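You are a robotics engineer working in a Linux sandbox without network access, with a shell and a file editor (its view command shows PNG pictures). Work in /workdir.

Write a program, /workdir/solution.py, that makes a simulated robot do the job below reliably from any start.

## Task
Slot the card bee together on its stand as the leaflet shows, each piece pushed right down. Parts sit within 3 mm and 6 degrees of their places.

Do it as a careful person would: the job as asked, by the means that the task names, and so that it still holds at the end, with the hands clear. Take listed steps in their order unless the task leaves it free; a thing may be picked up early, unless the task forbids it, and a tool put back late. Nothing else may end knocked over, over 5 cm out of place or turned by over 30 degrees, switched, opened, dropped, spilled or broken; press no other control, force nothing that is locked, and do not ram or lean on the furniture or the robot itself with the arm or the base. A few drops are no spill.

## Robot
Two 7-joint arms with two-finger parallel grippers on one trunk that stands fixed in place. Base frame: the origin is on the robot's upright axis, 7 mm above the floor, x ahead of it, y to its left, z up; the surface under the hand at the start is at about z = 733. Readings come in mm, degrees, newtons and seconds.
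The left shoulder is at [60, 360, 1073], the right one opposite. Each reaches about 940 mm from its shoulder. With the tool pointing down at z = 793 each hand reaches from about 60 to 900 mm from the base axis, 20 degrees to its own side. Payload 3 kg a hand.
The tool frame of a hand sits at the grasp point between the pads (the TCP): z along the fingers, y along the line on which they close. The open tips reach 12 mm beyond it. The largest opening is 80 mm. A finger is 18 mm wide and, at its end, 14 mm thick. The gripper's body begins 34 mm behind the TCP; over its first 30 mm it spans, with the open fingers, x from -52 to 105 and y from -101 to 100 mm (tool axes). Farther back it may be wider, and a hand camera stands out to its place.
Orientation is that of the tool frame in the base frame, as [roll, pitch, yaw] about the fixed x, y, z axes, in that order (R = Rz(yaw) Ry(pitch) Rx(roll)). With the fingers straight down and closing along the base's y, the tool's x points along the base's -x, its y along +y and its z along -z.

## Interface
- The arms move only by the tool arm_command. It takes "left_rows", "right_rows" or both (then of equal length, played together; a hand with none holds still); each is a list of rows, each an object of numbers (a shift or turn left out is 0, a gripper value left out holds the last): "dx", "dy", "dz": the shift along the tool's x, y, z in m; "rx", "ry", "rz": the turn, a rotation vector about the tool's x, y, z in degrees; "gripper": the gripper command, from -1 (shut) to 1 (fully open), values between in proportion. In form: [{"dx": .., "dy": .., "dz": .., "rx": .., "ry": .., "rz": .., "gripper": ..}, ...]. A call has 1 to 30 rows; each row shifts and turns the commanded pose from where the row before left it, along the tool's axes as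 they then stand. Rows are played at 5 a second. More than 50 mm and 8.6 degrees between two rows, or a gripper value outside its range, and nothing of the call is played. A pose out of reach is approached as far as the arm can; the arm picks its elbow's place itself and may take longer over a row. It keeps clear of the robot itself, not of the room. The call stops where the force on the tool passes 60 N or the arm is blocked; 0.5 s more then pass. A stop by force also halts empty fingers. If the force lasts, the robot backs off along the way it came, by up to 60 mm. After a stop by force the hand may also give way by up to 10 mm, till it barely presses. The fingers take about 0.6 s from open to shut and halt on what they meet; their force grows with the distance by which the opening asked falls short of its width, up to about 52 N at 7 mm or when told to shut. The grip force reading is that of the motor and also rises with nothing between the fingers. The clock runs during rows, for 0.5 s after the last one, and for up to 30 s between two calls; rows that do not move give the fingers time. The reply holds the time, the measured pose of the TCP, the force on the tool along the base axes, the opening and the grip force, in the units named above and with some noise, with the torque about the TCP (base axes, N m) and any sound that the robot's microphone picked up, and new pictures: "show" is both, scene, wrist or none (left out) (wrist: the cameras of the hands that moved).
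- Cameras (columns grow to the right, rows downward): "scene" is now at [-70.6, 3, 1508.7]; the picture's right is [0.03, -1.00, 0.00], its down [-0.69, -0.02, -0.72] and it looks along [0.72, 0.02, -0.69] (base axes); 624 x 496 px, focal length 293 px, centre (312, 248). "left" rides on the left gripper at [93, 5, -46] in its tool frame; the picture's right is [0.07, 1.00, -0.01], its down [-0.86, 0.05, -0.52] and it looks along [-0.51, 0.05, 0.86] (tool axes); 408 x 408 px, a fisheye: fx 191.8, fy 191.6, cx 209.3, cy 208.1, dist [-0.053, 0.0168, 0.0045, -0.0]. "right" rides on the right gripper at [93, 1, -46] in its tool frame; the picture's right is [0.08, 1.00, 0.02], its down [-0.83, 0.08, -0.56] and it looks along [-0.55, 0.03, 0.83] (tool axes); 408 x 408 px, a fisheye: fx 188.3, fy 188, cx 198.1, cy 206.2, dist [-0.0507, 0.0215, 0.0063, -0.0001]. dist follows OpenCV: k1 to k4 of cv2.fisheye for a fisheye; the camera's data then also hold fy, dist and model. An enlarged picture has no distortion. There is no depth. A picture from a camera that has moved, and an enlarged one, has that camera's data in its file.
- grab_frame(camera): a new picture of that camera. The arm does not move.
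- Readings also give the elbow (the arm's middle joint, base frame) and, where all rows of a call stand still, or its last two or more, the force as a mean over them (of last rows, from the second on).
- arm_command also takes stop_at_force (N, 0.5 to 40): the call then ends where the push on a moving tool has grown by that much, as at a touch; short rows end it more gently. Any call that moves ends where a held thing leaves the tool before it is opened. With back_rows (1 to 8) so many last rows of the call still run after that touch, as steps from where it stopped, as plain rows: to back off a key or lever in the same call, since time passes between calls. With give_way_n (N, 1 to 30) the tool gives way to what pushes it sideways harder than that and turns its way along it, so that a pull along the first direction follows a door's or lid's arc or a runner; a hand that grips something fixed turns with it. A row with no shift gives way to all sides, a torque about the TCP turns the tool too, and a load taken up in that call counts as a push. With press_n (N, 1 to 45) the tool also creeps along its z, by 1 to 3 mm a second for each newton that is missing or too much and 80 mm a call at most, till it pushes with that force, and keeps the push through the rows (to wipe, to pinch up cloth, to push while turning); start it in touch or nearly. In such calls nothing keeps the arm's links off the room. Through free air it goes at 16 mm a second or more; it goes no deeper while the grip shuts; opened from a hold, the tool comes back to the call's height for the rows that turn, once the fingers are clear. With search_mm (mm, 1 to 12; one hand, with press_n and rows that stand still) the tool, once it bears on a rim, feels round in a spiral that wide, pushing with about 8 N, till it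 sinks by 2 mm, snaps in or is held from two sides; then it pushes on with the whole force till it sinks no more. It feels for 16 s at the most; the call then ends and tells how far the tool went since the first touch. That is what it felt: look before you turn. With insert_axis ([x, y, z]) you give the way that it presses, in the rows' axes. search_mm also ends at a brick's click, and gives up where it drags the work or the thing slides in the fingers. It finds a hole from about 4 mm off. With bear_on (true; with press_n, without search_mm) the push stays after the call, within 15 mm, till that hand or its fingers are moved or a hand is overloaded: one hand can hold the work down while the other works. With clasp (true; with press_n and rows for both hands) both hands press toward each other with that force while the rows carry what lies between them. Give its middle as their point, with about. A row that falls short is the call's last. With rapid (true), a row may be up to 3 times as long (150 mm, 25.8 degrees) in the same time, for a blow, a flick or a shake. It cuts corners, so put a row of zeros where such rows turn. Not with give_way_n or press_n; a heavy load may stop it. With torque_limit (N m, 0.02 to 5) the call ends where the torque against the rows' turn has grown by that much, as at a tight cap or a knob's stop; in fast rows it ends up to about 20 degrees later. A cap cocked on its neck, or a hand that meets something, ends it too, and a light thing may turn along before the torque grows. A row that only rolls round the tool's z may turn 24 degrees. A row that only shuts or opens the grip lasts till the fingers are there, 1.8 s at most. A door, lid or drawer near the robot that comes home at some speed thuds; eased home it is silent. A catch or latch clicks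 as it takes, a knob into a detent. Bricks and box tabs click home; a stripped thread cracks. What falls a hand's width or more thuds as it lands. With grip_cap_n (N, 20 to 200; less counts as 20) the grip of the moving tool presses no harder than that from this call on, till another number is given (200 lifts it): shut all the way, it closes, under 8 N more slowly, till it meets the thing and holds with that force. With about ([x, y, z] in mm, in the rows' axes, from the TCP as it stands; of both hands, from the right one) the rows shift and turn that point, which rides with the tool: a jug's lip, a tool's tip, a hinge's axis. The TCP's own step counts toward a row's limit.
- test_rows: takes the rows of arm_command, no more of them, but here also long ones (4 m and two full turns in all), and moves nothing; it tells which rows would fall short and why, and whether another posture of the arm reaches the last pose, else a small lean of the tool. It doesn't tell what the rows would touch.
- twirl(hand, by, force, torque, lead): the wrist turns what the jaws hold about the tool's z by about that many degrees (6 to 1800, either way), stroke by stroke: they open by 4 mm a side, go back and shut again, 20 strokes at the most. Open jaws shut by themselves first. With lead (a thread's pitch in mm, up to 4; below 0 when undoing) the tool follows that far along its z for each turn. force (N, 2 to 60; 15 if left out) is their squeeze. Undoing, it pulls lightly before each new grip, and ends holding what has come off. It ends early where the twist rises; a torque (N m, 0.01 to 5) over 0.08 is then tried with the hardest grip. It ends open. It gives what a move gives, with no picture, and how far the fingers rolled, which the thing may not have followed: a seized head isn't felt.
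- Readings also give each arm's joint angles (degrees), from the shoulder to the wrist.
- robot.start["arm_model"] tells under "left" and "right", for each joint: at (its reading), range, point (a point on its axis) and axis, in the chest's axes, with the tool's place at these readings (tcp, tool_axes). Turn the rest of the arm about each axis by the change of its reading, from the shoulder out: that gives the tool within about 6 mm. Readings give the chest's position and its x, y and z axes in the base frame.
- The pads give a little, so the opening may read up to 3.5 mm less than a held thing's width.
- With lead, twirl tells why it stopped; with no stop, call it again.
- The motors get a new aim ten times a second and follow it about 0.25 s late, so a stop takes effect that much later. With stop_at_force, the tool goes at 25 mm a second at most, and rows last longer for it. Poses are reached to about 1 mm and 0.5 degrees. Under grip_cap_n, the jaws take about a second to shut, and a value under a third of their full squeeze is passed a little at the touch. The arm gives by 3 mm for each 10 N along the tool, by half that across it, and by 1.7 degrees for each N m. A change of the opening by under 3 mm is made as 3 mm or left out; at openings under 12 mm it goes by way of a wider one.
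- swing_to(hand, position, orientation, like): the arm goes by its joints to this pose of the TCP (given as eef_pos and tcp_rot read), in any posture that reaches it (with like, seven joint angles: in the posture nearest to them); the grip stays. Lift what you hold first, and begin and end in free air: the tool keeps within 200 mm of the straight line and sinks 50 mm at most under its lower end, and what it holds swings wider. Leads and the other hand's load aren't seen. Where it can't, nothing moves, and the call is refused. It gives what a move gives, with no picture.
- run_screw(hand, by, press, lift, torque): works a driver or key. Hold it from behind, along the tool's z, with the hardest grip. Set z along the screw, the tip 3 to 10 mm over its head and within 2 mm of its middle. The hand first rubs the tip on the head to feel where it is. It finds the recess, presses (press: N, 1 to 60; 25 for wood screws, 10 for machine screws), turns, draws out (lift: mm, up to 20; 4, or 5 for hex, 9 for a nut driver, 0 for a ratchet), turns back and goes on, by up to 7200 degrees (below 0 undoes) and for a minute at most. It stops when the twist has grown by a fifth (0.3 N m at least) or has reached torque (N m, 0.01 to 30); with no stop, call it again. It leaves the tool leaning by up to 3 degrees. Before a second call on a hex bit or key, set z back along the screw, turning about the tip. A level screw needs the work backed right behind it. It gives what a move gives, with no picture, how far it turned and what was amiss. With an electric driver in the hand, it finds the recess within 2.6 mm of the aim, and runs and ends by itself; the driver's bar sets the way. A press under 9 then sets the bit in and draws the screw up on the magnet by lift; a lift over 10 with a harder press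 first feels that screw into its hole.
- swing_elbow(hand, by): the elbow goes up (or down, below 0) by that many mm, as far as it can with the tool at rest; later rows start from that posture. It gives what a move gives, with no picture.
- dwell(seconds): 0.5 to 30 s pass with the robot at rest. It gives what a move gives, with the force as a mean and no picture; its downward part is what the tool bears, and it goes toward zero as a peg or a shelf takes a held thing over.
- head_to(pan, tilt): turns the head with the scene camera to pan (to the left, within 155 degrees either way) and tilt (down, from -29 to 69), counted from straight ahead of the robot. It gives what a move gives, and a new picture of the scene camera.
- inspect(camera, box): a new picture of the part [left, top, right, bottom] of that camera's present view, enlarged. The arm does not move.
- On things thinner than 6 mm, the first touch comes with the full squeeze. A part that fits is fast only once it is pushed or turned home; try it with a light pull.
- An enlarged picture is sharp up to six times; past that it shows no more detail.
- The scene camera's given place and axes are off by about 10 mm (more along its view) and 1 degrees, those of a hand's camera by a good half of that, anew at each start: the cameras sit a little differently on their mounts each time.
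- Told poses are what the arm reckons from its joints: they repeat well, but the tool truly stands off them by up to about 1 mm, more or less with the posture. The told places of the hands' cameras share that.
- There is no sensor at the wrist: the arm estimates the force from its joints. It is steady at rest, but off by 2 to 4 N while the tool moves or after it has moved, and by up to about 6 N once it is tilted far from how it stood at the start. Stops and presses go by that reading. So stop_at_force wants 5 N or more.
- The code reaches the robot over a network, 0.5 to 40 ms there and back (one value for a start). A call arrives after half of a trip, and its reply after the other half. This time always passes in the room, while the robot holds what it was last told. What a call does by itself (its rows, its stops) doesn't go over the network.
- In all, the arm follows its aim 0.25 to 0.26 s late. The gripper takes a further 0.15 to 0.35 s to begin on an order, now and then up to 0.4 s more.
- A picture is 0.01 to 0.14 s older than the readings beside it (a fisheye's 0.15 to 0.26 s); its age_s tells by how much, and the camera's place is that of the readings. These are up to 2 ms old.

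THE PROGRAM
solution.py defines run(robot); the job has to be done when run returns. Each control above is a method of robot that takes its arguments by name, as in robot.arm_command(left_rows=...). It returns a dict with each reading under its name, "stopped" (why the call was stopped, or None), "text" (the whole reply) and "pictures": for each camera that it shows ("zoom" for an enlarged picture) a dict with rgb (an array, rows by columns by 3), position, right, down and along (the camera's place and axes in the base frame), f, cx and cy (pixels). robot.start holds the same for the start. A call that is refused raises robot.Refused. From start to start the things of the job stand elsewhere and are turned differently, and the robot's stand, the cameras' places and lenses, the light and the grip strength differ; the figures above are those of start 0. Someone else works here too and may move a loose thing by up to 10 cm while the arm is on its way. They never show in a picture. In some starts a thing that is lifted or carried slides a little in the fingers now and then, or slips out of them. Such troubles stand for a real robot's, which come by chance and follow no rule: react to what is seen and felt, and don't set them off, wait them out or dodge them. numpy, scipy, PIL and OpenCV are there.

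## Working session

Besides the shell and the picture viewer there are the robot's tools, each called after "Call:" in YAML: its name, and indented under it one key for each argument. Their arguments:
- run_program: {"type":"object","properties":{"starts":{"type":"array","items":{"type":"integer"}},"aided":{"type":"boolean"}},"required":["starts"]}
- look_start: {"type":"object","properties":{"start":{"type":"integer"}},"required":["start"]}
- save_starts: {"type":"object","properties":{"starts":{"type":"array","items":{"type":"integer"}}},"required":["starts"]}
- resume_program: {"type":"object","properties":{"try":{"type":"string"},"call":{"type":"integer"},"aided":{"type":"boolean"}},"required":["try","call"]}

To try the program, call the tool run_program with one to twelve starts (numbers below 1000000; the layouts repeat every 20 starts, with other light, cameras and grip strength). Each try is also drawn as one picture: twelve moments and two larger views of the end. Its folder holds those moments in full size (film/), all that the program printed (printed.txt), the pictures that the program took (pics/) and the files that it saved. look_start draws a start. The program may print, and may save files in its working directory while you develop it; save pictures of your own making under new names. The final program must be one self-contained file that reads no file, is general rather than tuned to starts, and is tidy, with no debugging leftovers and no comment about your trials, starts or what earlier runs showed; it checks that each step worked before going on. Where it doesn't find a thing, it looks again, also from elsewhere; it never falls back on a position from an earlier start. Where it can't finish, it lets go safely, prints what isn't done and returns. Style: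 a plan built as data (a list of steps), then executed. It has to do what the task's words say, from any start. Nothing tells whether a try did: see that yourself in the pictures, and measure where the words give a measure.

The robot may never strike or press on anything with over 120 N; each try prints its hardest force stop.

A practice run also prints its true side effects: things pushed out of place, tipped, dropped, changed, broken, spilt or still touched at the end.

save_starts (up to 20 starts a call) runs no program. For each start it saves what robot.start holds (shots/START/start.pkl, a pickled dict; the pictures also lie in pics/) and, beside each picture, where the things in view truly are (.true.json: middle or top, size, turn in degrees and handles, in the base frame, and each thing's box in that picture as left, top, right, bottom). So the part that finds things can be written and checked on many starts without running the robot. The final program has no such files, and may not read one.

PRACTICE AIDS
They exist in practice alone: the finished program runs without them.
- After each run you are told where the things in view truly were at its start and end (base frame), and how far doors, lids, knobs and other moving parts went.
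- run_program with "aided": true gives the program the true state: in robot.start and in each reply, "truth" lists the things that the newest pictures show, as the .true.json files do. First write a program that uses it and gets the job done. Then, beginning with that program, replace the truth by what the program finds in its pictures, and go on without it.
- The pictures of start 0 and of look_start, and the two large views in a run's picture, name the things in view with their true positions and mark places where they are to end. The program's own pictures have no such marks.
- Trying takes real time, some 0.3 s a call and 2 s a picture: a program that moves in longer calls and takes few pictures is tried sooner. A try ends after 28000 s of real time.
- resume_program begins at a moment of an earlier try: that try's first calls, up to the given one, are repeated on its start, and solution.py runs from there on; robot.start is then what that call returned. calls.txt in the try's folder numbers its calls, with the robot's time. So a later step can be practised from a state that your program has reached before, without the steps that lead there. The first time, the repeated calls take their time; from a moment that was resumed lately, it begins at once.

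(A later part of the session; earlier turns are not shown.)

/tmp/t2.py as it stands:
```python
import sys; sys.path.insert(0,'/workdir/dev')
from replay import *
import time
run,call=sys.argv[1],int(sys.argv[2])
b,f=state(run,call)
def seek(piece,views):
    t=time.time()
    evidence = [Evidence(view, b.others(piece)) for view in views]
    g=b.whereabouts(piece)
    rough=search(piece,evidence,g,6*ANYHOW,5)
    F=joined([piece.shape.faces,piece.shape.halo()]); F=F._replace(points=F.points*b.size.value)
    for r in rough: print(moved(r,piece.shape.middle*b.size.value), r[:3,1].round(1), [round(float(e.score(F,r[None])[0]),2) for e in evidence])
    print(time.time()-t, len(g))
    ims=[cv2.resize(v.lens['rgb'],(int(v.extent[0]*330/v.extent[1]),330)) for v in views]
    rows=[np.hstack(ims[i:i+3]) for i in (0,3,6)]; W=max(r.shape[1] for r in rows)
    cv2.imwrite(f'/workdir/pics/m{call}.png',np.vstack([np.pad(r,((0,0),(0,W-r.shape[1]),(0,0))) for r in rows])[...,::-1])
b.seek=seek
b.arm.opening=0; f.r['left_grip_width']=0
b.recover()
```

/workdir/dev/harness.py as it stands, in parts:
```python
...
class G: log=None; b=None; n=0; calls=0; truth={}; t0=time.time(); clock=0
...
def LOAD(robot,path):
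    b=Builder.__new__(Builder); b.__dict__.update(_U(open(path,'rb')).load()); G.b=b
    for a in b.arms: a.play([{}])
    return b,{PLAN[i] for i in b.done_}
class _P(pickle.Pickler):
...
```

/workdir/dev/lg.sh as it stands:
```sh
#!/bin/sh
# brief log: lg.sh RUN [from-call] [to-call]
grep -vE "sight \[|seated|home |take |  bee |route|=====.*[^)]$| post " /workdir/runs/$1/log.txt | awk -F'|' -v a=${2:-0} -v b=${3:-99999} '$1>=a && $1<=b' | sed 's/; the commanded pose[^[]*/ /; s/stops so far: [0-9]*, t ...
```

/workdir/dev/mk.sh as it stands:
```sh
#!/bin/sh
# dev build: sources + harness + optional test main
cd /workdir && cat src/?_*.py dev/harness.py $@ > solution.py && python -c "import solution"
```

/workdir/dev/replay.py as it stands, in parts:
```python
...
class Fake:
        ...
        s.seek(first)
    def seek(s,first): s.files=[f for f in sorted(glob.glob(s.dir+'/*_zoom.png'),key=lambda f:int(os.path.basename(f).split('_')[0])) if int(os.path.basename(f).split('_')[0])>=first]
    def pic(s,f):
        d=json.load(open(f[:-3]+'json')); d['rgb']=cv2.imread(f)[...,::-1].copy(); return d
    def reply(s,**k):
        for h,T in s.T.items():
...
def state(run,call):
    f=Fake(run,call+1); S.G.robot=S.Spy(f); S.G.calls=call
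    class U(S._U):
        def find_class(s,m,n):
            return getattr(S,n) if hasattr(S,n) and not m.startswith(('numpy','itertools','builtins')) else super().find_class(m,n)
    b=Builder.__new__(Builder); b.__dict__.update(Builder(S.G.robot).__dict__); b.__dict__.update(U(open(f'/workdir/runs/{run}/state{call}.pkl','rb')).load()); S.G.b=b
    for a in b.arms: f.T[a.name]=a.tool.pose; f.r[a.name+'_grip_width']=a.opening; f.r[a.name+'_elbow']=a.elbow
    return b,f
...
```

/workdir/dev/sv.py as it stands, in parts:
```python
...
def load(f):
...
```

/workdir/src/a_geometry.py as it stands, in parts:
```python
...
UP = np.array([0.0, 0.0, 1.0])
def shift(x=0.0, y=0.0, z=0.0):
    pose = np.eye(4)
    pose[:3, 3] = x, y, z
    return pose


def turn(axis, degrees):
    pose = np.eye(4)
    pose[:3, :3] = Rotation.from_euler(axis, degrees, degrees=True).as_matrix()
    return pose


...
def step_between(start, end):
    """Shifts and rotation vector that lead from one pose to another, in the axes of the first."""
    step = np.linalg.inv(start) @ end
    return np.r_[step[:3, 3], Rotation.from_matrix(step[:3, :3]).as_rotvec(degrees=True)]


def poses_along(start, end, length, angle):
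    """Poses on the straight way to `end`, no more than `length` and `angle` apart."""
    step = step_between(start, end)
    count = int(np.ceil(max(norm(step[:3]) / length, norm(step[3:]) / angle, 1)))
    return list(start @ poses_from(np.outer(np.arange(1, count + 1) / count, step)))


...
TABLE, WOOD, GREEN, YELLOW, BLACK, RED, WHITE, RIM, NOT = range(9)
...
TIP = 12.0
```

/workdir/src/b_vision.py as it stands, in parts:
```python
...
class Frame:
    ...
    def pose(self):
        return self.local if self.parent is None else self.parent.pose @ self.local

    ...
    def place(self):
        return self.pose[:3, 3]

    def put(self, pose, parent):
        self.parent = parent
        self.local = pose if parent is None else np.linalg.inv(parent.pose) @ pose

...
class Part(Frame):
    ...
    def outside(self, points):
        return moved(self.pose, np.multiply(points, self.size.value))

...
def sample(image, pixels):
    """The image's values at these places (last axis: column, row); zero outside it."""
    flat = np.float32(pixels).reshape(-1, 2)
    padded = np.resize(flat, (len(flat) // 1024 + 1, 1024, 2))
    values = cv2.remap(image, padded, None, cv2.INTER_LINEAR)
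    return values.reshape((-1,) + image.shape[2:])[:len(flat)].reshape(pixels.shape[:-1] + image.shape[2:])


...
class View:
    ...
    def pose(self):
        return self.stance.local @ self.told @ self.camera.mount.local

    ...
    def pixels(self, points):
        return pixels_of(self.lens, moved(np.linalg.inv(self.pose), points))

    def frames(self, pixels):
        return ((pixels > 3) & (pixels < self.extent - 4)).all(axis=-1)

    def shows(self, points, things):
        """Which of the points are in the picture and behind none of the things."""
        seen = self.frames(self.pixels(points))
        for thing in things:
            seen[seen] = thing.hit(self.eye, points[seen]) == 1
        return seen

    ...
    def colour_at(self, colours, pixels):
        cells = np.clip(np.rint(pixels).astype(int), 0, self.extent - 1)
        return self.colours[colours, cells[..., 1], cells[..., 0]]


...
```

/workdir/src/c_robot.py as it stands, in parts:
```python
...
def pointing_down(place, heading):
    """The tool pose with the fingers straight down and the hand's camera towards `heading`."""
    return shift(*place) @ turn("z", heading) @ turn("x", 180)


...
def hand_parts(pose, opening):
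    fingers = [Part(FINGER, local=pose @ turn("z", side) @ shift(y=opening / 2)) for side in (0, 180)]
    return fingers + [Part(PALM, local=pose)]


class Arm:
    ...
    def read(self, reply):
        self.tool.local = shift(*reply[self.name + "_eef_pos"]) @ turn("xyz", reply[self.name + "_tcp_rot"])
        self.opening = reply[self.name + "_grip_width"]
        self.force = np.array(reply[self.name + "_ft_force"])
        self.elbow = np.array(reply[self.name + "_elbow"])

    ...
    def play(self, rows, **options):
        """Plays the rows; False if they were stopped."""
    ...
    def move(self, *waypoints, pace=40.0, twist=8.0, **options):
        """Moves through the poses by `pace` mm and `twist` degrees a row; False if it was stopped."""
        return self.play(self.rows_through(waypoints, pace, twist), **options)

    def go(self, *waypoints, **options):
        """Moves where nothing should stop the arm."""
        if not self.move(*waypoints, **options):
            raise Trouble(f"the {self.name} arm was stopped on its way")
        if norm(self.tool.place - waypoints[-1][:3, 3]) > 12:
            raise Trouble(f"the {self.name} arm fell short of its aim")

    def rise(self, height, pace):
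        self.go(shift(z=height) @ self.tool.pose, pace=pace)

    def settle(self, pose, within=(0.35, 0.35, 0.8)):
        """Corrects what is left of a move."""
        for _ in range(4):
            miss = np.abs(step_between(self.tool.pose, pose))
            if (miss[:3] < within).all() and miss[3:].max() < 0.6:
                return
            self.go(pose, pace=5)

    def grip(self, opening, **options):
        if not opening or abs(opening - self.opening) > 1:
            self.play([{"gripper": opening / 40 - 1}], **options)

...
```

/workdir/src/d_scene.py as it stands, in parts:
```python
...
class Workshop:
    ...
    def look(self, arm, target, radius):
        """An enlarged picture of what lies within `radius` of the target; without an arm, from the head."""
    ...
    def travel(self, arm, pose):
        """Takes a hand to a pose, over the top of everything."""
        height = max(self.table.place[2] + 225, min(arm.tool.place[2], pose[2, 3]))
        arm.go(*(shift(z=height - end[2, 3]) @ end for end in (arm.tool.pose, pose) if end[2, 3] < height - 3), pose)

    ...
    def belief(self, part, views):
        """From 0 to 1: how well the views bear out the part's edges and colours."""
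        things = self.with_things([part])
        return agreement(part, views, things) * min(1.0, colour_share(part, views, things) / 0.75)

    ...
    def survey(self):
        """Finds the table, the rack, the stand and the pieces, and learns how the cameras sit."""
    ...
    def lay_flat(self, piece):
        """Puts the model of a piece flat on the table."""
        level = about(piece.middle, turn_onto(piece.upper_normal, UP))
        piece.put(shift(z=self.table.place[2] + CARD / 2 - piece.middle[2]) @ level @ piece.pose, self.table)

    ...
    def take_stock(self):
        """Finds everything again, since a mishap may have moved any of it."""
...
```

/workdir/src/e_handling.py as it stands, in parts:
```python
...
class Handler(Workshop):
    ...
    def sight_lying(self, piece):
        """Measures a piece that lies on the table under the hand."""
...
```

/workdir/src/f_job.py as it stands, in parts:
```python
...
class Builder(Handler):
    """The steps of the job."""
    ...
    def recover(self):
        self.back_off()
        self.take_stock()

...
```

```bash
cd /workdir && cat > /tmp/t3.py <<'EOF'
import sys; sys.path.insert(0,'/workdir/dev')
from replay import *
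b,f=state('015_start29',69)
print([x[-12:] for x in f.files[:6]], b.stand.place)
v=b.look(None,b.stand.place,100); print(b.belief(b.stand,[v]))
EOF
python /tmp/t3.py; grep -n "^6[0-9]|\|^7[0-9]|\|^8[0-9]|" runs/015_start29/log.txt | cut -c1-200
```

```text
['071_zoom.png', '072_zoom.png', '075_zoom.png', '076_zoom.png', '087_zoom.png', '088_zoom.png'] [ 440.9 -231.7  748.2]
0.12930526099982223
9:61|110s sight [ 1.1 -0.9 -0.3  0.   0.  -0.2] [ 0.7 -0.5  1.1 -0.1  0.4  0.2] [ 1.1 -0.9 -0.3  0.   0.  -0.2] [ 0.4  0.6 -1.7] [0.86, 0.96, 0.9, 0.89] [d004]
10:65|115s sight [0.5 0.5 0.2 0.  0.  0. ] [ 1.1  0.3 -0.3 -0.   0.1 -0.1] [0.5 0.5 0.2 0.  0.  0. ] [ 0.9  0.3 -0.3] [0.85, 0.96, 0.9, 0.88] [d005]
11:69|119s   ! arm_command {} stopped in row 1 (left hand): the held thing left the tool; the commanded pose is now the measured one [439.7, -230.1, 861.8] [0.4, -1.3, 0.5] 0.0
12:69|119s TROUBLE the left arm was stopped on its way
13:69|119s ===== body into the stand (recover)
14:82|133s refind stand [ 441.3 -230.6  748.2] [0.73] [d006]
```

```bash
cd /workdir && python - <<'EOF'
p='dev/replay.py'; s=open(p).read()
i=s.index("    def seek(s,first)"); j=s.index("    def pic(s,f)")
s=s[:i]+'''    def seek(s,first):
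        n=sum('inspect' in l for l in open(s.dir+'/../calls.txt').readlines()[:max(first-1,0)])
        s.files=sorted(glob.glob(s.dir+'/*_zoom.png'),key=lambda f:int(os.path.basename(f).split('_')[0]))[n:]
'''+s[j:]
open(p,'w').write(s)
EOF
(python /tmp/t2.py 015_start29 430 & python /tmp/t2.py 015_start29 69 > /tmp/o2; wait; cat /tmp/o2; python /tmp/t2.py 015_start4 567) 2>&1 | cut -c1-160
```

```text
443|3s refind stand [ 443.  -228.4  747.3] [0.84, 0.95, 0.86, 0.9, 0.93, 0.93, 0.94, 0.88] [d001]
453|4s refind rack [654.6  79.8 748.4] [0.88, 0.8] [d002]
[864.8  38.2 763.9] [-0.7  0.1  0.7] [0.0, 0.0, 0.0, 0.14, 0.14, 0.11, 0.12, 0.14, 0.0]
[869.1  38.5 761.2] [-0.8  0.1  0.6] [0.0, 0.0, 0.0, 0.14, 0.14, 0.1, 0.12, 0.14, 0.0]
[876.3  37.7 754.3] [-0.7  0.1  0.7] [0.0, 0.0, 0.0, 0.15, 0.14, 0.09, 0.12, 0.14, 0.0]
[862.3  39.6 766.9] [-0.6  0.2  0.8] [0.0, 0.0, 0.0, 0.13, 0.13, 0.12, 0.12, 0.13, 0.0]
[869.3  38.1 759.3] [-0.7 -0.1  0.7] [0.0, 0.0, 0.0, 0.14, 0.14, 0.09, 0.12, 0.14, 0.0]
11.003075122833252 85448
82|1s refind stand [ 441.3 -230.6  748.2] [0.73] [d001]
92|3s refind rack [654.9  79.5 748.4] [0.86, 0.76, 0.78, 0.81, 0.87, 0.89, 0.95, 0.93, 0.97] [d002]
[ 215.3 -647.5  750.4] [-0.1  0.3 -1. ] [0.0, 0.0, 0.0, 0.0, 0.0, 0.0, 0.0, 0.0, 0.0]
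[ 214.1 -648.4  749.6] [-0.1  0.5 -0.9] [0.0, 0.0, 0.0, 0.0, 0.0, 0.0, 0.0, 0.0, 0.0]
[ 211.9 -647.9  753.8] [-0.1  0.2 -1. ] [0.0, 0.0, 0.0, 0.0, 0.0, 0.0, 0.0, 0.0, 0.0]
[ 217.7 -645.3  751. ] [-0.2  0.4 -0.9] [0.0, 0.0, 0.0, 0.0, 0.0, 0.0, 0.0, 0.0, 0.0]
[ 218.  -646.3  749.9] [-0.   0.3 -1. ] [0.0, 0.0, 0.0, 0.0, 0.0, 0.0, 0.0, 0.0, 0.0]
11.191759824752808 85448
580|2s refind stand [ 491.7 -190.8  737.6] [0.82, 0.77, 0.87, 0.97, 0.96, 0.91, 0.95, 0.88, 0.96] [d001]
590|4s refind rack [672.3 142.3 738.6] [0.82] [d002]
[ 921.9 -145.5  756.5] [-0.8  0.4  0.5] [0.0, 0.0, 0.0, 0.11, 0.0, 0.12, 0.0, 0.16, 0.0]
[ 928.7 -145.9  751.9] [-0.7  0.3  0.6] [0.0, 0.0, 0.0, 0.11, 0.0, 0.12, 0.0, 0.16, 0.0]
[ 926.5 -141.9  754.3] [-0.6  0.4  0.7] [0.0, 0.0, 0.0, 0.11, 0.0, 0.12, 0.0, 0.13, 0.0]
[ 949.8 -138.4  757. ] [-0.6  0.2  0.7] [0.0, 0.0, 0.0, 0.15, 0.0, 0.08, 0.0, 0.11, 0.0]
[ 933.7 -146.1  750.5] [-0.8  0.2  0.5] [0.0, 0.0, 0.0, 0.1, 0.0, 0.11, 0.0, 0.16, 0.0]
10.042907238006592 78315
```

View /workdir/pics/m430.png

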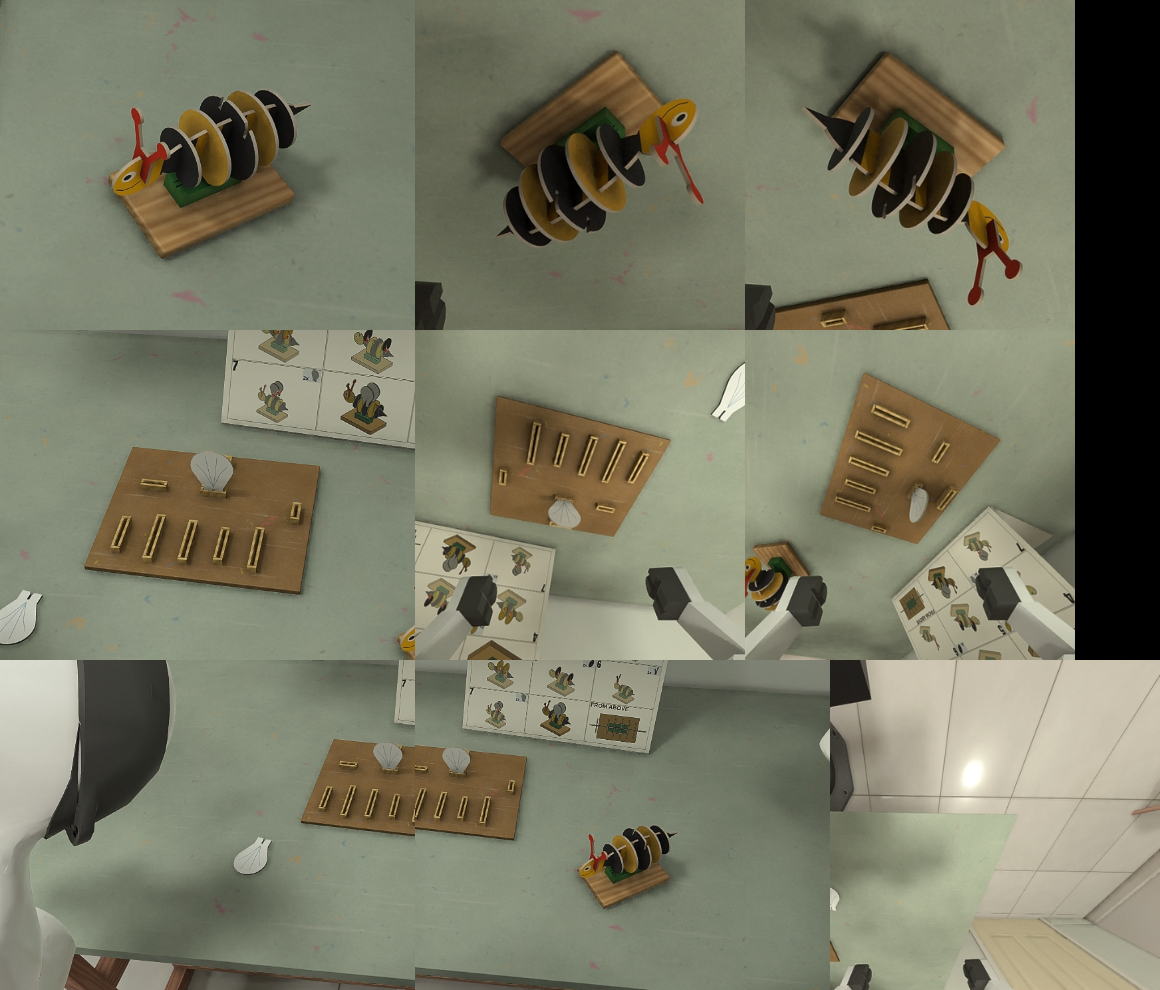

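View /workdir/pics/m567.png

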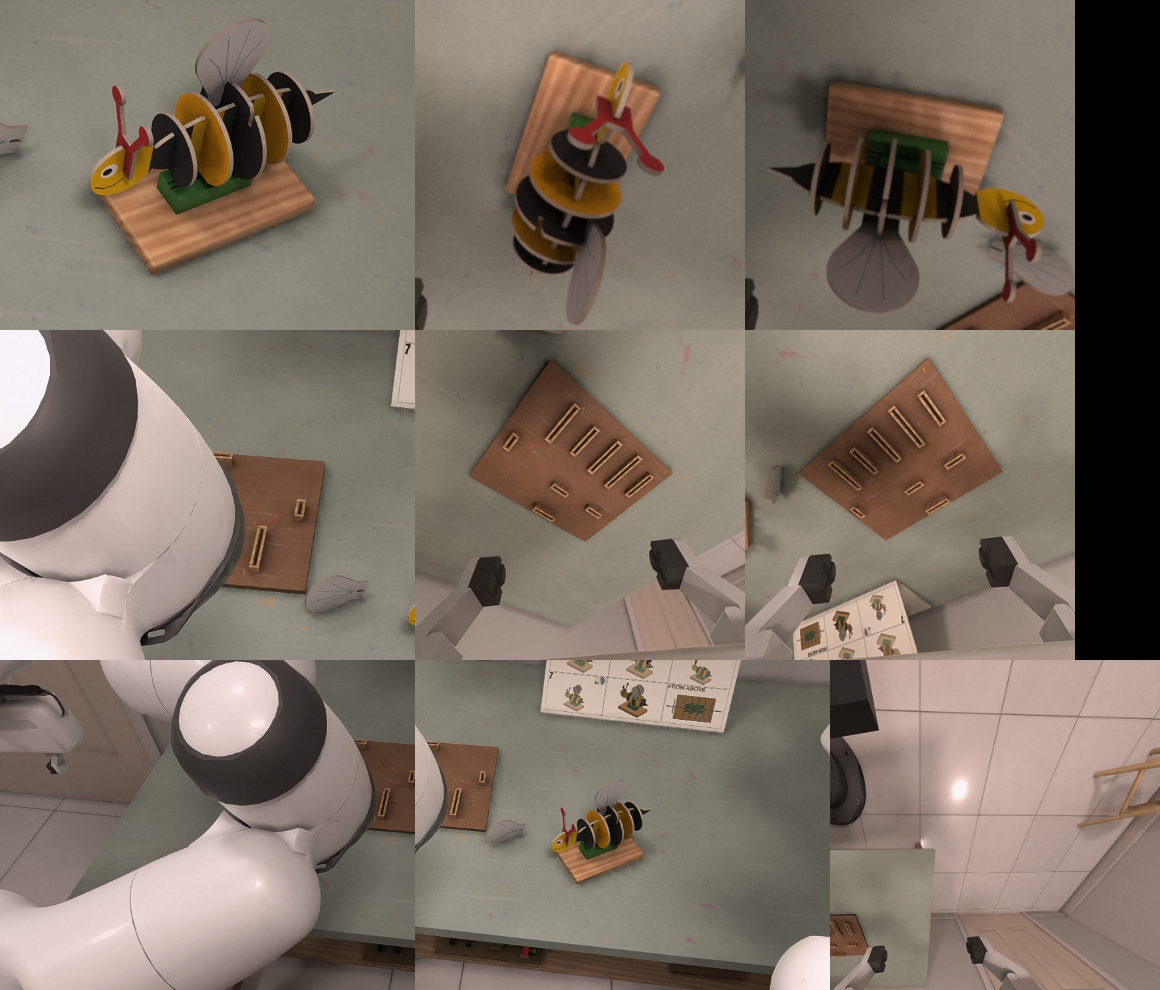

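```bash
cd /workdir && cat > /tmp/t4.py <<'EOF'
import sys; sys.path.insert(0,'/workdir/dev')
from replay import *
out=[]
for run,call,pts in (('015_start29',430,[(487,302,751)]),('015_start4',567,[(521,-21,767)]),('015_start29',69,[])):
    b,f=state(run,call)
    def seek(piece,views):
        S._P(open(f'/workdir/tmp/seek{call}.pkl','wb')).dump((b.__dict__|{'seek':0},piece,views))
        print(piece.middle)
        for v in views:
          for p in pts:
            px=v.pixels(np.array([p],float)+np.array([[0,0,0],[0,5,0],[0,-5,0],[3,2,0],[-3,-2,0]]))
            if v.frames(px).all():
                r,g,bl=np.log(np.median(sample(v.image,px),axis=0))
                print(100*(np.array([r-g,g-bl,g])-v.camera.table_tint),100*v.camera.table_tint,np.median([v.colour_at(c,px) for c in (TABLE,WHITE,WOOD)],axis=1)*100, v.shows(np.array([p],float),v.hands))
    b.seek=seek; b.arm.opening=0; f.r['left_grip_width']=0
    b.recover()
EOF
python /tmp/t4.py | grep -v refind
```

```text
[517.5 263.2 821.3]
[ 4.9 -7.9 34.7] [ -6.1  14.9 492.5] [12.7 87.2  0.1] [ True]
[ 4.3 -8.5 29.6] [ -6.1  14.9 492.5] [12.6 87.3  0.1] [ True]
[552.5 -74.9 886.3]
[ 3.7 -2.3 -5.6] [  5.9   9.2 479.2] [46.  53.9  0. ] [ True]
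[ 4.1 -4.1 -9.6] [  2.3   9.5 487.4] [31.8 68.1  0. ] [False]
[  4.3  -0.9 -30.3] [  5.4  11.2 489.4] [70.2 29.5  0.1] [ True]
[ 3.8 -3.4 -2.2] [  2.3   9.5 487.4] [42.4 57.5  0. ] [False]
[ 437.2 -224.9  832.7]/tmp/t4.py:7: DeprecationWarning: Pickle, copy, and deepcopy support will be removed from itertools in Python 3.14.
  S._P(open(f'/workdir/tmp/seek{call}.pkl','wb')).dump((b.__dict__|{'seek':0},piece,views))
```

```bash
cd /workdir && grep -E "drag|  ! |slide|miss|lying" runs/015_start4/log.txt | sed 's/; the commanded pose[^[]*/ /; s/stops so far: [0-9]*, the hardest at//; s/  */ /g; s/\.0,/,/g' | cut -c1-250; cat runs/015_start4/printed.txt | head -20; ls runs/015_start4 | grep -v "^d0\|^state"
```

```text
36|73s slide rack [-40 260 0] 20.00000000000001 [7.3]
46|197s drag rack [-0.6 0.5 -1.2 -0. -0.2 0.2] [ 1.2 -7. -1.7 0.3 -0.5 0.8] [ 0.2 -7.9 15.3]
232|464s ! arm_command {} stopped in row 4 (left hand): the held thing left the tool [608.8, 256.6, 816.4] [0.5, -0.5, -0.5] 0.0
373|678s ! arm_command {} stopped in row 9 (left hand): the held thing left the tool [677.4, 339.2, 843.7] [1.2, -2.3, 1.7] 0.0
441|810s slide 180 [[657, 350, 15.0], [522, 432, 15.0]]
447|824s ! arm_command {'press_n': 10} 60 N stopped in row 14 (left hand): the force on the tool passed its limit at 60 N (the readings are from after the stop); the commanded p [530.9, 425.3, 751.9] [0.1, -2.2, 2.3] 9.9
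447|824s drag wing [-0.6 0.3 1.3 0. -0.2 0.1] [-8.8 -6.5 1.7 0. 0.1 -0.3] [ 0.1 -2.2 2.3]
450|827s lying [-4.5 0. -4.8 0. 1.1 -0. ] 0.94232213 [d050]
454|830s miss [ 28.5 -0. 168.1 0. -14.7 -0. ]
460|841s drag wing [-0.4 0.6 1.5 -0.1 -0.1 -0.2] [-0.2 -0.1 1.4 -0.1 -0.1 -0.1] [ 2.1 -5. 11.1]
463|844s lying [ 1.6 0. -3.3 -0. 0. 0. ] 0.9242855 [d052]
463|845s miss [ 2.5 -0. 48. 0. 0.2 0. ]
468|853s drag wing [ 0.1 0.7 1.5 0. -0. 0.2] [-0.4 0.2 1.6 -0.1 -0.1 -0.2] [ 0.4 -4.6 7.4]
471|856s lying [ 0.8 0. 1.1 0. -0.1 -0. ] 0.9497207 [d053]
471|856s miss [ 0.7 0. 0.7 0. -0.4 0. ]
483|892s ! arm_command {} 60 N stopped in row 8 (left hand): the held thing left the tool [496, 308.8, 851.1] [-0.6, -1.5, -0.2] 0.0
522|959s slide 180 [[488, 283, 15.0], [515, 433, 15.0]]
528|967s ! arm_command {'press_n': 10} 60 N stopped in row 5 (left hand): the force on the tool passed its limit at 60 N (the readings are from after the stop); the commanded po [494, 318.7, 752.2] [-0.5, -3.1, 5.5] 9.9
528|967s drag wing [-0.6 -0.2 1.5 0.2 -0.1 0.2] [ 20.7 -114.8 1.4 0.1 -0.1 -0.2] [-0.5 -3.1 5.5]
531|970s lying [ 1.2 0. -2.4 0. 0.4 0. ] 0.9024325 [d060]
535|974s miss [ 163.6 -0. 213.1 0. -106.1 -0. ]
541|991s drag wing [-0. -0.1 1.6 0. -0.1 0.3] [-0.7 -0.3 1.8 0. -0.1 0. ] [ 2.5 -6.8 10.3]
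544|995s lying [-16.7 0. -0.2 0. -4.7 -0. ] 0.9260058 [d062]
544|995s miss [20.8 0. 46.8 0. -4.8 0. ]
548|999s ! arm_command {'press_n': 10} 60 N stopped in row 3 (left hand): the force on the tool passed its limit at 60 N (the readings are from after the stop); the commanded po [435.4, 481, 751.9] [0.7, -2.2, 1.6] 14.1
549|1004s drag wing [-0.9 0.5 1.7 0. 0.1 -0. ] [-0.6 -0.2 1.6 -0. -0.1 -0.2] [ 2.4 -3.2 5.3]
552|1007s lying [-0.4 0. -2.4 -0. 1.4 -0. ] 0.93820226 [d063]
552|1007s miss [0.9 0. 1.4 0. 1.3 0. ]
555|1013s ! arm_command {} 60 N [334, 553.8, 749.0] [0.6, -1.2, -0.5] 24.0
556|1013s ! arm_command {} 60 N [335, 552.3, 748.8] [0.3, -0.9, -0.7] 24.0
557|1014s ! arm_command {} 60 N [335.2, 551.2, 747.9] [0.2, -0.4, -0.6] 24.0
558|1014s ! arm_command {} 60 N [335.9, 550, 747.7] [0.6, -0.9, -1.2] 24.0
559|1015s ! arm_command {} 60 N [335.9, 550, 747.8] [0.5, -0.9, -1.0] 24.0
567|1060s ! arm_command {} 60 N stopped in row 29 (left hand): the held thing left the tool [552.6, -74.4, 916.7] [-0.9, -0.6, 0.5] 0.0
set out the stand: the stand is not where it was
front small disc: the left arm was stopped on its way
far wing: the left arm was stopped on its way
near wing: the left arm was stopped on its way
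near wing: the left arm was stopped on its way
near wing: the wing was not found
near wing: the wing was not found
near wing: the wing was not found
near wing: the wing was not found
Not done: near wing; slide the rack back; check the whole bee
calls.txt
film
film.png
log.txt
pics
printed.txt
solution.py
```

```bash
cd /workdir && cat > dev/x_drag.py <<'EOF'
def MAIN(robot):
    b,done=LOAD(robot,'/workdir/runs/015_start4/state440.pkl')
    arm=b.arm; piece=[p for p in b.pieces if p.parent is b.table][0]
    press=pointing_down(piece.middle+(TIP+1.5)*UP,180)
    arm.grip(0); print('shut',arm.opening)
    b.travel(arm,press@shift(z=-100)); print(arm.opening)
    arm.go(press@shift(z=-20),pace=20)
    arm.move(press@shift(z=-1),pace=3,stop_at_force=8)
    for d in range(0,7):
        arm.move(press@shift(z=d),pace=2); print(d,step_between(press,arm.tool.pose)[2].round(1),arm.force,arm.opening)
    A=pointing_down((500,420,press[2,3]),180); B=pointing_down((600,330,press[2,3]),200)
    for mode in ('pos','press','pos','press'):
        o=[]
        for i in range(10):
            g=(A,B)[i%2]
            if mode=='pos': ok=arm.move(shift(z=press[2,3]-4-arm.tool.place[2])@arm.tool.pose,g@shift(z=4),pace=12,twist=4)
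            else: ok=arm.move(shift(z=arm.tool.place[2]-g[2,3])@g,pace=12,twist=4,press_n=10)
            o.append(f"{'ok' if ok else 'STOP'} {arm.force[2]:.0f}/{arm.opening:.0f}")
        print(mode,o)
    arm.rise(9,pace=1.5); arm.rise(90,pace=20)
EOF
dev/mk.sh dev/x_drag.py
```

```text
(no output)
```

Call:
resume_program:
  try: "015_start4"
  call: 440

```text
start 4: the program ran to its end; ended at 700 s after 55 calls; force stops 23, the hardest at 106 N; side effects: none; picture: runs/016_start4/film.png
truly, at the start (base frame, mm): bee stand middle [653.0, -367.0, 753.0], turned -61.0 degrees; card bee body middle [825.0, -108.0, 789.0], turned -105.0 degrees; small black card disc middle [663.0, 2.0, 770.0], turned 84.0 degrees; yellow card disc middle [654.0, -88.0, 777.0], turned 84.0 degrees; large black card disc middle [656.0, -34.0, 781.0], turned 83.0 degrees; yellow card disc middle [645.0, -179.0, 777.0], turned 84.0 degrees; small black card disc middle [649.0, -134.0, 770.0], turned -95.0 degrees; card wing middle [758.0, -27.0, 786.0], turned -96.0 degrees; card wing middle [750.0, -113.0, 786.0], turned -96.0 degrees; card feeler piece middle [709.0, -244.0, 776.0], turned 65.0 degrees; bee parts rack middle [715.0, -110.0, 749.0], turned -96.0 degrees
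truly, at the end (base frame, mm): bee stand middle [491.0, -191.0, 753.0], turned -65.0 degrees; card bee body middle [491.0, -190.0, 795.0], turned -65.0 degrees; small black card disc middle [476.0, -158.0, 815.0], turned 115.0 degrees; yellow card disc middle [486.0, -180.0, 815.0], turned 115.0 degrees; large black card disc middle [496.0, -202.0, 815.0], turned 115.0 degrees; yellow card disc middle [506.0, -224.0, 815.0], turned 115.0 degrees; small black card disc middle [516.0, -246.0, 815.0], turned -65.0 degrees; card wing middle [590.0, 361.0, 738.0], turned -87.0 degrees; card wing middle [512.0, -194.0, 863.0], turned -66.0 degrees; card feeler piece middle [459.0, -121.0, 844.0], turned 112.0 degrees; bee parts rack middle [673.0, 143.0, 749.0], turned -96.0 degrees
shut 0.0
0.0
0 -0.2 [ 0.8 -1.   1.3] 0.0
1 1.6 [ 0.6 -1.6  1.3] 0.0
2 1.5 [ 0.7 -1.9  1.7] 0.0
3 1.6 [ 0.  -1.9  5.9] 0.0
4 1.4 [ 0.3 -1.6  9.9] 0.0
5 1.4 [-0.6 -1.3 17.6] 0.0
6 1.5 [-4.9 -1.4 26.1] 0.0
pos ['ok 31/0', 'STOP 7/10', 'STOP 1/0', 'STOP 1/0', 'ok 8/0', 'STOP 1/0', 'ok 9/0', 'STOP 29/0', 'STOP 4/0', 'STOP 1/0']
press ['STOP -1/0', 'STOP 1/0', 'ok 7/0', 'STOP 3/0', 'ok 10/0', 'STOP 1/0', 'STOP 1/0', 'ok 11/0', 'STOP 2/0', 'ok 11/0']
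pos ['ok 16/0', 'STOP 4/0', 'ok 9/0', 'STOP 3/0', 'ok 9/0', 'STOP 2/0', 'ok 8/0', 'STOP 2/0', 'ok 6/0', 'STOP 3/0']
press ['ok 8/0', 'STOP 0/0', 'ok 8/0', 'STOP 8/0', 'ok 8/0', 'STOP 3/0', 'ok 10/0', 'STOP 3/0', 'ok 8/0', 'STOP 4/0']
```

```bash
cd /workdir && cat > dev/x_drag.py <<'EOF'
def MAIN(robot):
    b,done=LOAD(robot,'/workdir/runs/015_start4/state440.pkl')
    arm=b.arm; piece=[p for p in b.pieces if p.parent is b.table][0]
    def rows(a,c,pace):
        P=[a]+poses_along(a,c,pace,pace/3)
        return [dict(zip(("dx","dy","dz","rx","ry","rz"),(step_between(*p)/(1000,1000,1000,1,1,1)).tolist())) for p in itertools.pairwise(P)]
    stops=0
    for opening,pre,pace in ((0,0.8,5),(14,0.8,5),(14,1.5,5),(0,1.5,5),(14,1.5,12)):
        press=pointing_down(piece.middle+(TIP+1.5)*UP,180)
        arm.grip(opening)
        b.travel(arm,press@shift(z=-100))
        arm.go(press@shift(z=-10),pace=20)
        arm.move(press@shift(z=8),pace=1,stop_at_force=5)
        touch=arm.tool.place[2]; f=arm.force[2]
        arm.rise(4,pace=2); arm.settle(shift(z=touch+2-press[2,3])@press,(1,1,0.3))
        arm.play([{'dz':(arm.tool.place[2]-touch+pre)/3000}]*3)
        o=[f'touch {press[2,3]-touch:.1f} {f:.0f}N then {arm.force[2]:.1f}N']
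        A=pointing_down((500,420,press[2,3]),180); B=pointing_down((600,330,press[2,3]),200); at=press; start=arm.tool.pose
        for i in range(6):
            g=(A,B)[i%2]
            ok=arm.play(rows(at,g,pace)); at=g
            o.append(f"{'ok' if ok else 'STOP'} {arm.force[2]:.0f}/{arm.tool.place[2]-touch:.1f}")
            if not ok: stops+=1; break
        piece.put(arm.tool.pose@np.linalg.inv(start)@piece.pose,b.table); b.lay_flat(piece)
        arm.rise(9,pace=1.5); arm.rise(90,pace=20)
        before=piece.pose
        try: b.sight_lying(piece)
        except Trouble as t:
            print(opening,pre,pace,o,t); piece.put(start@np.linalg.inv(g)@before,b.table); b.lay_flat(piece); arm.go(press@shift(z=-100)); b.sight_lying(piece)
        print(opening,pre,pace,o,step_between(before,piece.pose))
        if stops>1: break
EOF
dev/mk.sh dev/x_drag.py
```

```text
(no output)
```

Call:
resume_program:
  try: "015_start4"
  call: 440

```text
start 4: the program ran to its end; ended at 767 s after 60 calls; force stops 3, the hardest at 60 N; side effects: none; picture: runs/017_start4/film.png
truly, at the start (base frame, mm): bee stand middle [653.0, -367.0, 753.0], turned -61.0 degrees; card bee body middle [825.0, -108.0, 789.0], turned -105.0 degrees; small black card disc middle [663.0, 2.0, 770.0], turned 84.0 degrees; yellow card disc middle [654.0, -88.0, 777.0], turned 84.0 degrees; large black card disc middle [656.0, -34.0, 781.0], turned 83.0 degrees; yellow card disc middle [645.0, -179.0, 777.0], turned 84.0 degrees; small black card disc middle [649.0, -134.0, 770.0], turned -95.0 degrees; card wing middle [758.0, -27.0, 786.0], turned -96.0 degrees; card wing middle [750.0, -113.0, 786.0], turned -96.0 degrees; card feeler piece middle [709.0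, -244.0, 776.0], turned 65.0 degrees; bee parts rack middle [715.0, -110.0, 749.0], turned -96.0 degrees
truly, at the end (base frame, mm): bee stand middle [491.0, -191.0, 753.0], turned -65.0 degrees; card bee body middle [491.0, -190.0, 795.0], turned -65.0 degrees; small black card disc middle [476.0, -158.0, 815.0], turned 115.0 degrees; yellow card disc middle [486.0, -180.0, 815.0], turned 115.0 degrees; large black card disc middle [496.0, -202.0, 815.0], turned 115.0 degrees; yellow card disc middle [506.0, -224.0, 815.0], turned 115.0 degrees; small black card disc middle [516.0, -246.0, 815.0], turned -65.0 degrees; card wing middle [561.0, 380.0, 738.0], turned -95.0 degrees; card wing middle [512.0, -194.0, 863.0], turned -66.0 degrees; card feeler piece middle [459.0, -121.0, 844.0], turned 112.0 degrees; bee parts rack middle [673.0, 143.0, 749.0], turned -96.0 degrees
0 0.8 5 ['touch 1.4 1N then 2.6N', 'ok 4/0.0', 'STOP 3/0.1'] [-8.2  0.  -1.9  0.   1.5  0. ]
14 0.8 5 ['touch 1.4 1N then 3.6N', 'ok 3/-0.1', 'ok 5/-0.1', 'ok 5/0.0', 'ok 5/0.0', 'ok 3/-0.1', 'ok 3/0.0'] [-24.9   0.   15.7  -0.  -19.    0. ]
14 1.5 5 ['touch 1.4 0N then 1.0N', 'ok -2/0.2', 'ok 0/0.1', 'ok -0/0.0', 'ok 1/0.2', 'ok 0/0.1', 'ok 2/0.2'] [-20.8   0.    5.9   0.  -16.8  -0. ]
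0 1.5 5 ['touch 1.2 1N then 3.5N', 'STOP 1/-0.3'] [ 4.1  0.  -9.9 -0.   1.1  0. ]
```

```bash
cd /workdir && cat > dev/x_drag.py <<'EOF'
def MAIN(robot):
    b,done=LOAD(robot,'/workdir/runs/015_start4/state440.pkl')
    arm=b.arm; piece=[p for p in b.pieces if p.parent is b.table][0]
    def rows(a,c,pace):
        P=[a]+poses_along(a,c,pace,pace/3)
        return [dict(zip(("dx","dy","dz","rx","ry","rz"),(step_between(*p)/(1000,1000,1000,1,1,1)).tolist())) for p in itertools.pairwise(P)]
    stops=0
    for opening,lean,pre,pace in ((14,15,1.5,10),(6,15,1.5,10),(14,35,1.5,10),(14,0,1.5,10),(6,0,1.5,10),(14,15,2.5,10),(0,15,1.5,10)):
        def at_(p,h): return pointing_down(p,h)@turn('y',-lean)@shift(x=9*np.sign(lean),z=-TIP)
        spot=piece.middle+1.5*UP
        press=at_(spot,180)
        low=np.vstack([f.skin for f in hand_parts(press,opening)[:2]])[:,2].min()-spot[2]
        press=shift(z=-low)@press
        arm.grip(opening)
        b.travel(arm,shift(z=100)@press)
        arm.go(shift(z=8)@press,pace=20)
        arm.move(shift(z=-9)@press,pace=1,stop_at_force=5)
        touch=arm.tool.place[2]; f=arm.force[2]
        arm.rise(4,pace=2); arm.settle(shift(z=touch+2-press[2,3])@press,(.5,1,0.3))
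        arm.play(rows(press,shift(z=-(arm.tool.place[2]-touch+pre))@press,1.5))
        o=[f'touch {press[2,3]-touch:.1f} {f:.0f}N then {arm.force[2]:.1f}N']
        A=shift(z=-low)@at_((470,420,spot[2]),180); B=shift(z=-low)@at_((600,330,spot[2]),200); at=press; start=arm.tool.pose
        for i in range(8):
            g=(A,B)[i%2]
            ok=arm.play(rows(at,g,pace)); at=g
            o.append(f"{'' if ok else 'STOP'}{arm.force[2]:.0f}/{arm.tool.place[2]-touch:.1f}")
            if not ok: stops+=1; break
        was=piece.pose
        piece.put(arm.tool.pose@np.linalg.inv(start)@piece.pose,b.table); b.lay_flat(piece)
        arm.rise(9,pace=1.5); arm.go(pointing_down(arm.tool.place+130*UP,180),pace=20)
        before=piece.pose
        try: b.sight_lying(piece)
        except Trouble as t:
            print(opening,pre,pace,o,t); b.take_stock()
        print(opening,lean,pre,' '.join(o),step_between(before,piece.pose)[::2])
        if stops>3: break
EOF
dev/mk.sh dev/x_drag.py
```

```text
(no output)
```

Call:
resume_program:
  try: "015_start4"
  call: 440

```text
start 4: the program ran to its end; ended at 855 s after 113 calls; force stops 4, the hardest at 72 N; side effects: none; picture: runs/018_start4/film.png
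truly, at the start (base frame, mm): bee stand middle [653.0, -367.0, 753.0], turned -61.0 degrees; card bee body middle [825.0, -108.0, 789.0], turned -105.0 degrees; small black card disc middle [663.0, 2.0, 770.0], turned 84.0 degrees; yellow card disc middle [654.0, -88.0, 777.0], turned 84.0 degrees; large black card disc middle [656.0, -34.0, 781.0], turned 83.0 degrees; yellow card disc middle [645.0, -179.0, 777.0], turned 84.0 degrees; small black card disc middle [649.0, -134.0, 770.0], turned -95.0 degrees; card wing middle [758.0, -27.0, 786.0], turned -96.0 degrees; card wing middle [750.0, -113.0, 786.0], turned -96.0 degrees; card feeler piece middle [709.0, -244.0, 776.0], turned 65.0 degrees; bee parts rack middle [715.0, -110.0, 749.0], turned -96.0 degrees
truly, at the end (base frame, mm): bee stand middle [491.0, -191.0, 753.0], turned -65.0 degrees; card bee body middle [491.0, -190.0, 795.0], turned -65.0 degrees; small black card disc middle [476.0, -158.0, 815.0], turned 115.0 degrees; yellow card disc middle [486.0, -180.0, 815.0], turned 115.0 degrees; large black card disc middle [496.0, -202.0, 815.0], turned 115.0 degrees; yellow card disc middle [506.0, -224.0, 815.0], turned 115.0 degrees; small black card disc middle [516.0, -246.0, 815.0], turned -65.0 degrees; card wing middle [510.0, 395.0, 738.0], turned 100.0 degrees; card wing middle [512.0, -194.0, 863.0], turned -66.0 degrees; card feeler piece middle [459.0, -121.0, 844.0], turned 112.0 degrees; bee parts rack middle [673.0, 143.0, 749.0], turned -96.0 degrees
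14 15 1.5 touch 1.6 2N then 3.4N 2/-0.1 8/0.0 3/-0.5 3/-0.1 1/-0.9 -0/-1.0 0/-0.7 1/-1.1 [-52.4  -8.4  40.1]
6 15 1.5 touch 1.4 2N then 4.2N 4/-0.4 3/-0.3 4/-0.1 4/-0.1 4/-0.4 4/0.1 2/-1.5 -1/-0.6 [-29.2 -18.5  44.6]
14 35 1.5 touch 1.3 1N then 5.1N 7/0.1 6/0.2 7/-0.1 7/0.0 8/0.0 6/0.0 10/0.0 7/-0.1 [-11.3 -15.2  31.8]
14 0 1.5 touch 1.2 1N then 3.5N 3/-0.1 4/0.1 STOP2/-0.1 [16.1 -4.5 -1.1]
6 0 1.5 touch 1.0 2N then 7.7N 5/-0.4 STOP2/-0.4 [ 7.7 -2.4  1. ]
14 15 2.5 touch 1.3 1N then 7.8N 8/-0.2 STOP2/0.1 [1.  3.  1.6]
0 15 1.5 touch 2.1 -0N then 6.8N 6/0.2 STOP1/0.2 [ 6.2 -6.2 -0.1]
```

```bash
cd /workdir && dev/lg.sh 015_start2 | head -20; grep -E "^(47[0-9]|48[0-9]) " runs/015_start4/calls.txt | tr '\n' ';' | cut -c1-400; python - <<'EOF'
import pickle
s=pickle.load(open('/workdir/shots/4/start.pkl','rb'))
print([ (j['range']) for j in s['arm_model']['left']['joints']] if 'joints' in s['arm_model']['left'] else s['arm_model']['left'])
print([k for k in s])
EOF
```

```text
35|63s survey [0.81, 0.95, 0.89, 0.81, 0.83, 0.82, 0.92, 0.89, 0.94, 0.88, 0.97] [d001]
36|72s slide rack [-60 140 0] 20.00000000000001 [4.4]
44|151s drag rack [-1.3 -0.3 -2. -0.1 -0.4 -0.1] [-6.6 -0.8 0.1 0.1 -0.5 0.1] [ 0.8 -3.7 17.5]
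56|174s refind rack [703.6 246.2 740.3] [0.81, 0.85, 0.82, 0.8, 0.82, 0.93, 0.88, 0.93, 0.92, 0.97] [d002]
283|526s inspected [d032]
338|689s slide rack [ 51.8 -130. -0. ] 9.999999999999975 [12.]
344|700s drag rack [-0.8 0.8 -0.5 -0. -0.2 -0.2] [-1.3 1.2 -0.2 -0. 0.2 -0.2] [-2.3 2.7 13.2]
356|717s refind rack [755.9 115.3 740.3] [0.88] [d041]
366|730s inspected [d043]
369|735s END k 0.959 z 740.3 slab [427.6 781.3 740.3] -6.2 cpu 57
470 677.8 s arm_command;471 677.8 s inspect;472 679.0 s arm_command;473 683.1 s arm_command;474 687.4 s arm_command;475 688.4 s arm_command;476 690.7 s arm_command;477 691.8 s arm_command;478 695.9 s arm_command;479 698.4 s arm_command;480 699.1 s arm_command;481 699.1 s inspect;482 700.7 s arm_command;483 703.3 s arm_command;484 704.0 s arm_command;485 706.1 s arm_command;486 708.4 s arm_command;
{'at': [-10.71, -6.06, 44.8, 127.42, 5.05, 57.02, 31.19], 'range': [[-164.0, 164.0], [-99.0, 99.0], [-164.0, 164.0], [6.0, 174.0], [-164.0, 164.0], [-33.0, 179.0], [-209.0, 119.0]], 'point': [[60.0, 360.0, 0.0], [60.0, 360.0, 0.0], [27.2, 353.8, 314.2], [95.2, 307.5, 320.4], [405.3, 111.5, 180.1], [405.3, 111.5, 180.1], [480.6, 66.0, 73.1]], 'axis': [[0.0, 0.0, -1.0], [-0.1858, 0.9826, 0.0], [0.1037, 0.0196, -0.9944], [0.5566, 0.8274, 0.0744], [-0.7177, 0.4338, 0.5447], [0.5177, 0.8556, 0.0006], [0.0001, -0.0008, 1.0]], 'slides': [False, False, False, False, False, False, False], 'tcp': [480.6, 66.1, -26.9], 'tool_axes': [[-1.0, -0.0003, 0.0001], [-0.0003, 1.0, 0.0008], [-0.0001, 0.0008, -1.0]]}
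['stopped', 'text', 'clock', 'left_eef_pos', 'left_tcp_rot', 'left_ft_force', 'left_moment', 'left_grip_width', 'left_finger_force', 'left_joint angles', 'left_elbow', 'right_eef_pos', 'right_tcp_rot', 'right_ft_force', 'right_moment', 'right_grip_width', 'right_finger_force', 'right_joint angles', 'right_elbow', 'chest position', 'chest axes', 'head pan, tilt', 'pictures', 'arm_model']
```

```bash
cd /workdir && cat > /tmp/t5.py <<'EOF'
import sys; sys.path.insert(0,'/workdir/dev')
from replay import *
for run in sys.argv[1:]:
    f=Fake(run); b=Builder(f); S.G.b=b
    fs=b.find_stock
    def g(views):
        fs(views)
        for col in (WHITE,BLACK):
          for v in views:
            P=np.vstack([p.outside(p.shape.faces.points[(p.shape.faces.colours==col)]+.3*p.shape.faces.normals[(p.shape.faces.colours==col)]) for p in b.things])
            P=P[v.shows(P,b.things+v.hands)]
            r,gg,bl=np.log(sample(v.image,v.pixels(P))).T
            t=100*(np.c_[r-gg,gg-bl,gg]-v.camera.table_tint)
            print(run,col,np.median(t,axis=0),np.subtract(*np.percentile(t,[84,16],axis=0))/2,100*v.camera.table_tint)
    b.find_stock=g
    b.survey()
EOF
dev/mk.sh; python /tmp/t5.py 015_start4 015_start29 > /tmp/o1 & python /tmp/t5.py 015_start2 015_start13; wait; cat /tmp/o1
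```

```text
015_start2 6 [ 10.3  -8.9 -20.9] [1.8 1.4 7.6] [ -9.4  14.  514.6]
015_start2 6 [ 10.7  -8.9 -14.2] [ 1.8  1.1 10.3] [ -7.8  15.9 512.7]
015_start2 6 [ 10.4  -8.4 -28.3] [1.3 0.6 7.8] [ -4.   16.7 527. ]
015_start2 4 [  20.2    4.2 -132.7] [ 8.5  9.3 45.1] [ -9.4  14.  514.6]
015_start2 4 [  16.4    5.1 -185.6] [ 7.  11.5 30.7] [ -7.8  15.9 512.7]
015_start2 4 [  16.7    4.  -202.1] [ 4.4 10.4 28. ] [ -4.   16.7 527. ]
0|28s survey [0.81, 0.95, 0.88, 0.79, 0.83, 0.83, 0.92, 0.89, 0.94, 0.89, 0.97] [d001]
015_start13 6 [ 14.5  -3.3 -21.9] [1.6 2.  8.7] [ -3.   16.4 502.9]
015_start13 6 [ 15.2  -2.7 -25.6] [ 2.7  1.9 18.5] [ -3.2  16.1 513.1]
015_start13 6 [ 13.   -3.4 -10.6] [1.6 1.  6.6] [ -7.9  12.9 508.7]
015_start13 4 [  16.9    6.6 -146.2] [ 6.1 15.1 36.6] [ -3.   16.4 502.9]
015_start13 4 [  21.8   29.2 -171.2] [ 6.4 22.6 36. ] [ -3.2  16.1 513.1]
015_start13 4 [  16.    10.9 -127.9] [ 4.  13.6 49.3] [ -7.9  12.9 508.7]
0|57s survey [0.8, 0.85, 0.76, 0.78, 0.8, 0.76, 0.9, 0.82, 0.85, 0.84, 0.85] [d002]
015_start4 6 [ 8.5 -5.4 -0.4] [1.1 0.9 5.7] [  5.6  11.8 490.7]
015_start4 6 [ 9.2 -5.  -9.1] [1.4 1.1 7.9] [  5.8   9.4 485.7]
015_start4 6 [ 8.7 -4.6 -7.4] [1.2 0.7 7.6] [  2.3   8.5 500.8]
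015_start4 4 [  15.5    2.2 -123.2] [ 7.   9.9 25. ] [  5.6  11.8 490.7]
015_start4 4 [  18.1    5.9 -155.6] [ 8.3 10.8 36.8] [  5.8   9.4 485.7]
015_start4 4 [  21.     9.8 -129.9] [ 8.6 12.4 30.6] [  2.3   8.5 500.8]
0|28s survey [0.84, 0.87, 0.79, 0.78, 0.83, 0.77, 0.9, 0.85, 0.93, 0.82, 0.92] [d001]
015_start29 6 [ 5.8 -5.1  1.1] [1.  1.3 6.1] [ -3.7  17.7 508.7]
015_start29 6 [ 6.5 -3.6 -4.5] [ 1.5  2.1 11. ] [ -3.1  17.8 493.9]
015_start29 6 [ 6.4 -5.  -2.8] [0.9 0.9 6.9] [ -6.3  14.5 503.9]
015_start29 4 [  13.7   -0.5 -110.4] [ 5.2 10.5 34.5] [ -3.7  17.7 508.7]
015_start29 4 [  16.8    3.6 -166.8] [ 7.5 13.4 28.1] [ -3.1  17.8 493.9]
015_start29 4 [  16.7    3.  -145.7] [ 3.7  9.9 61.4] [ -6.3  14.5 503.9]
0|57s survey [0.85, 0.94, 0.76, 0.79, 0.85, 0.81, 0.87, 0.86, 0.92, 0.93, 0.95] [d002]
```

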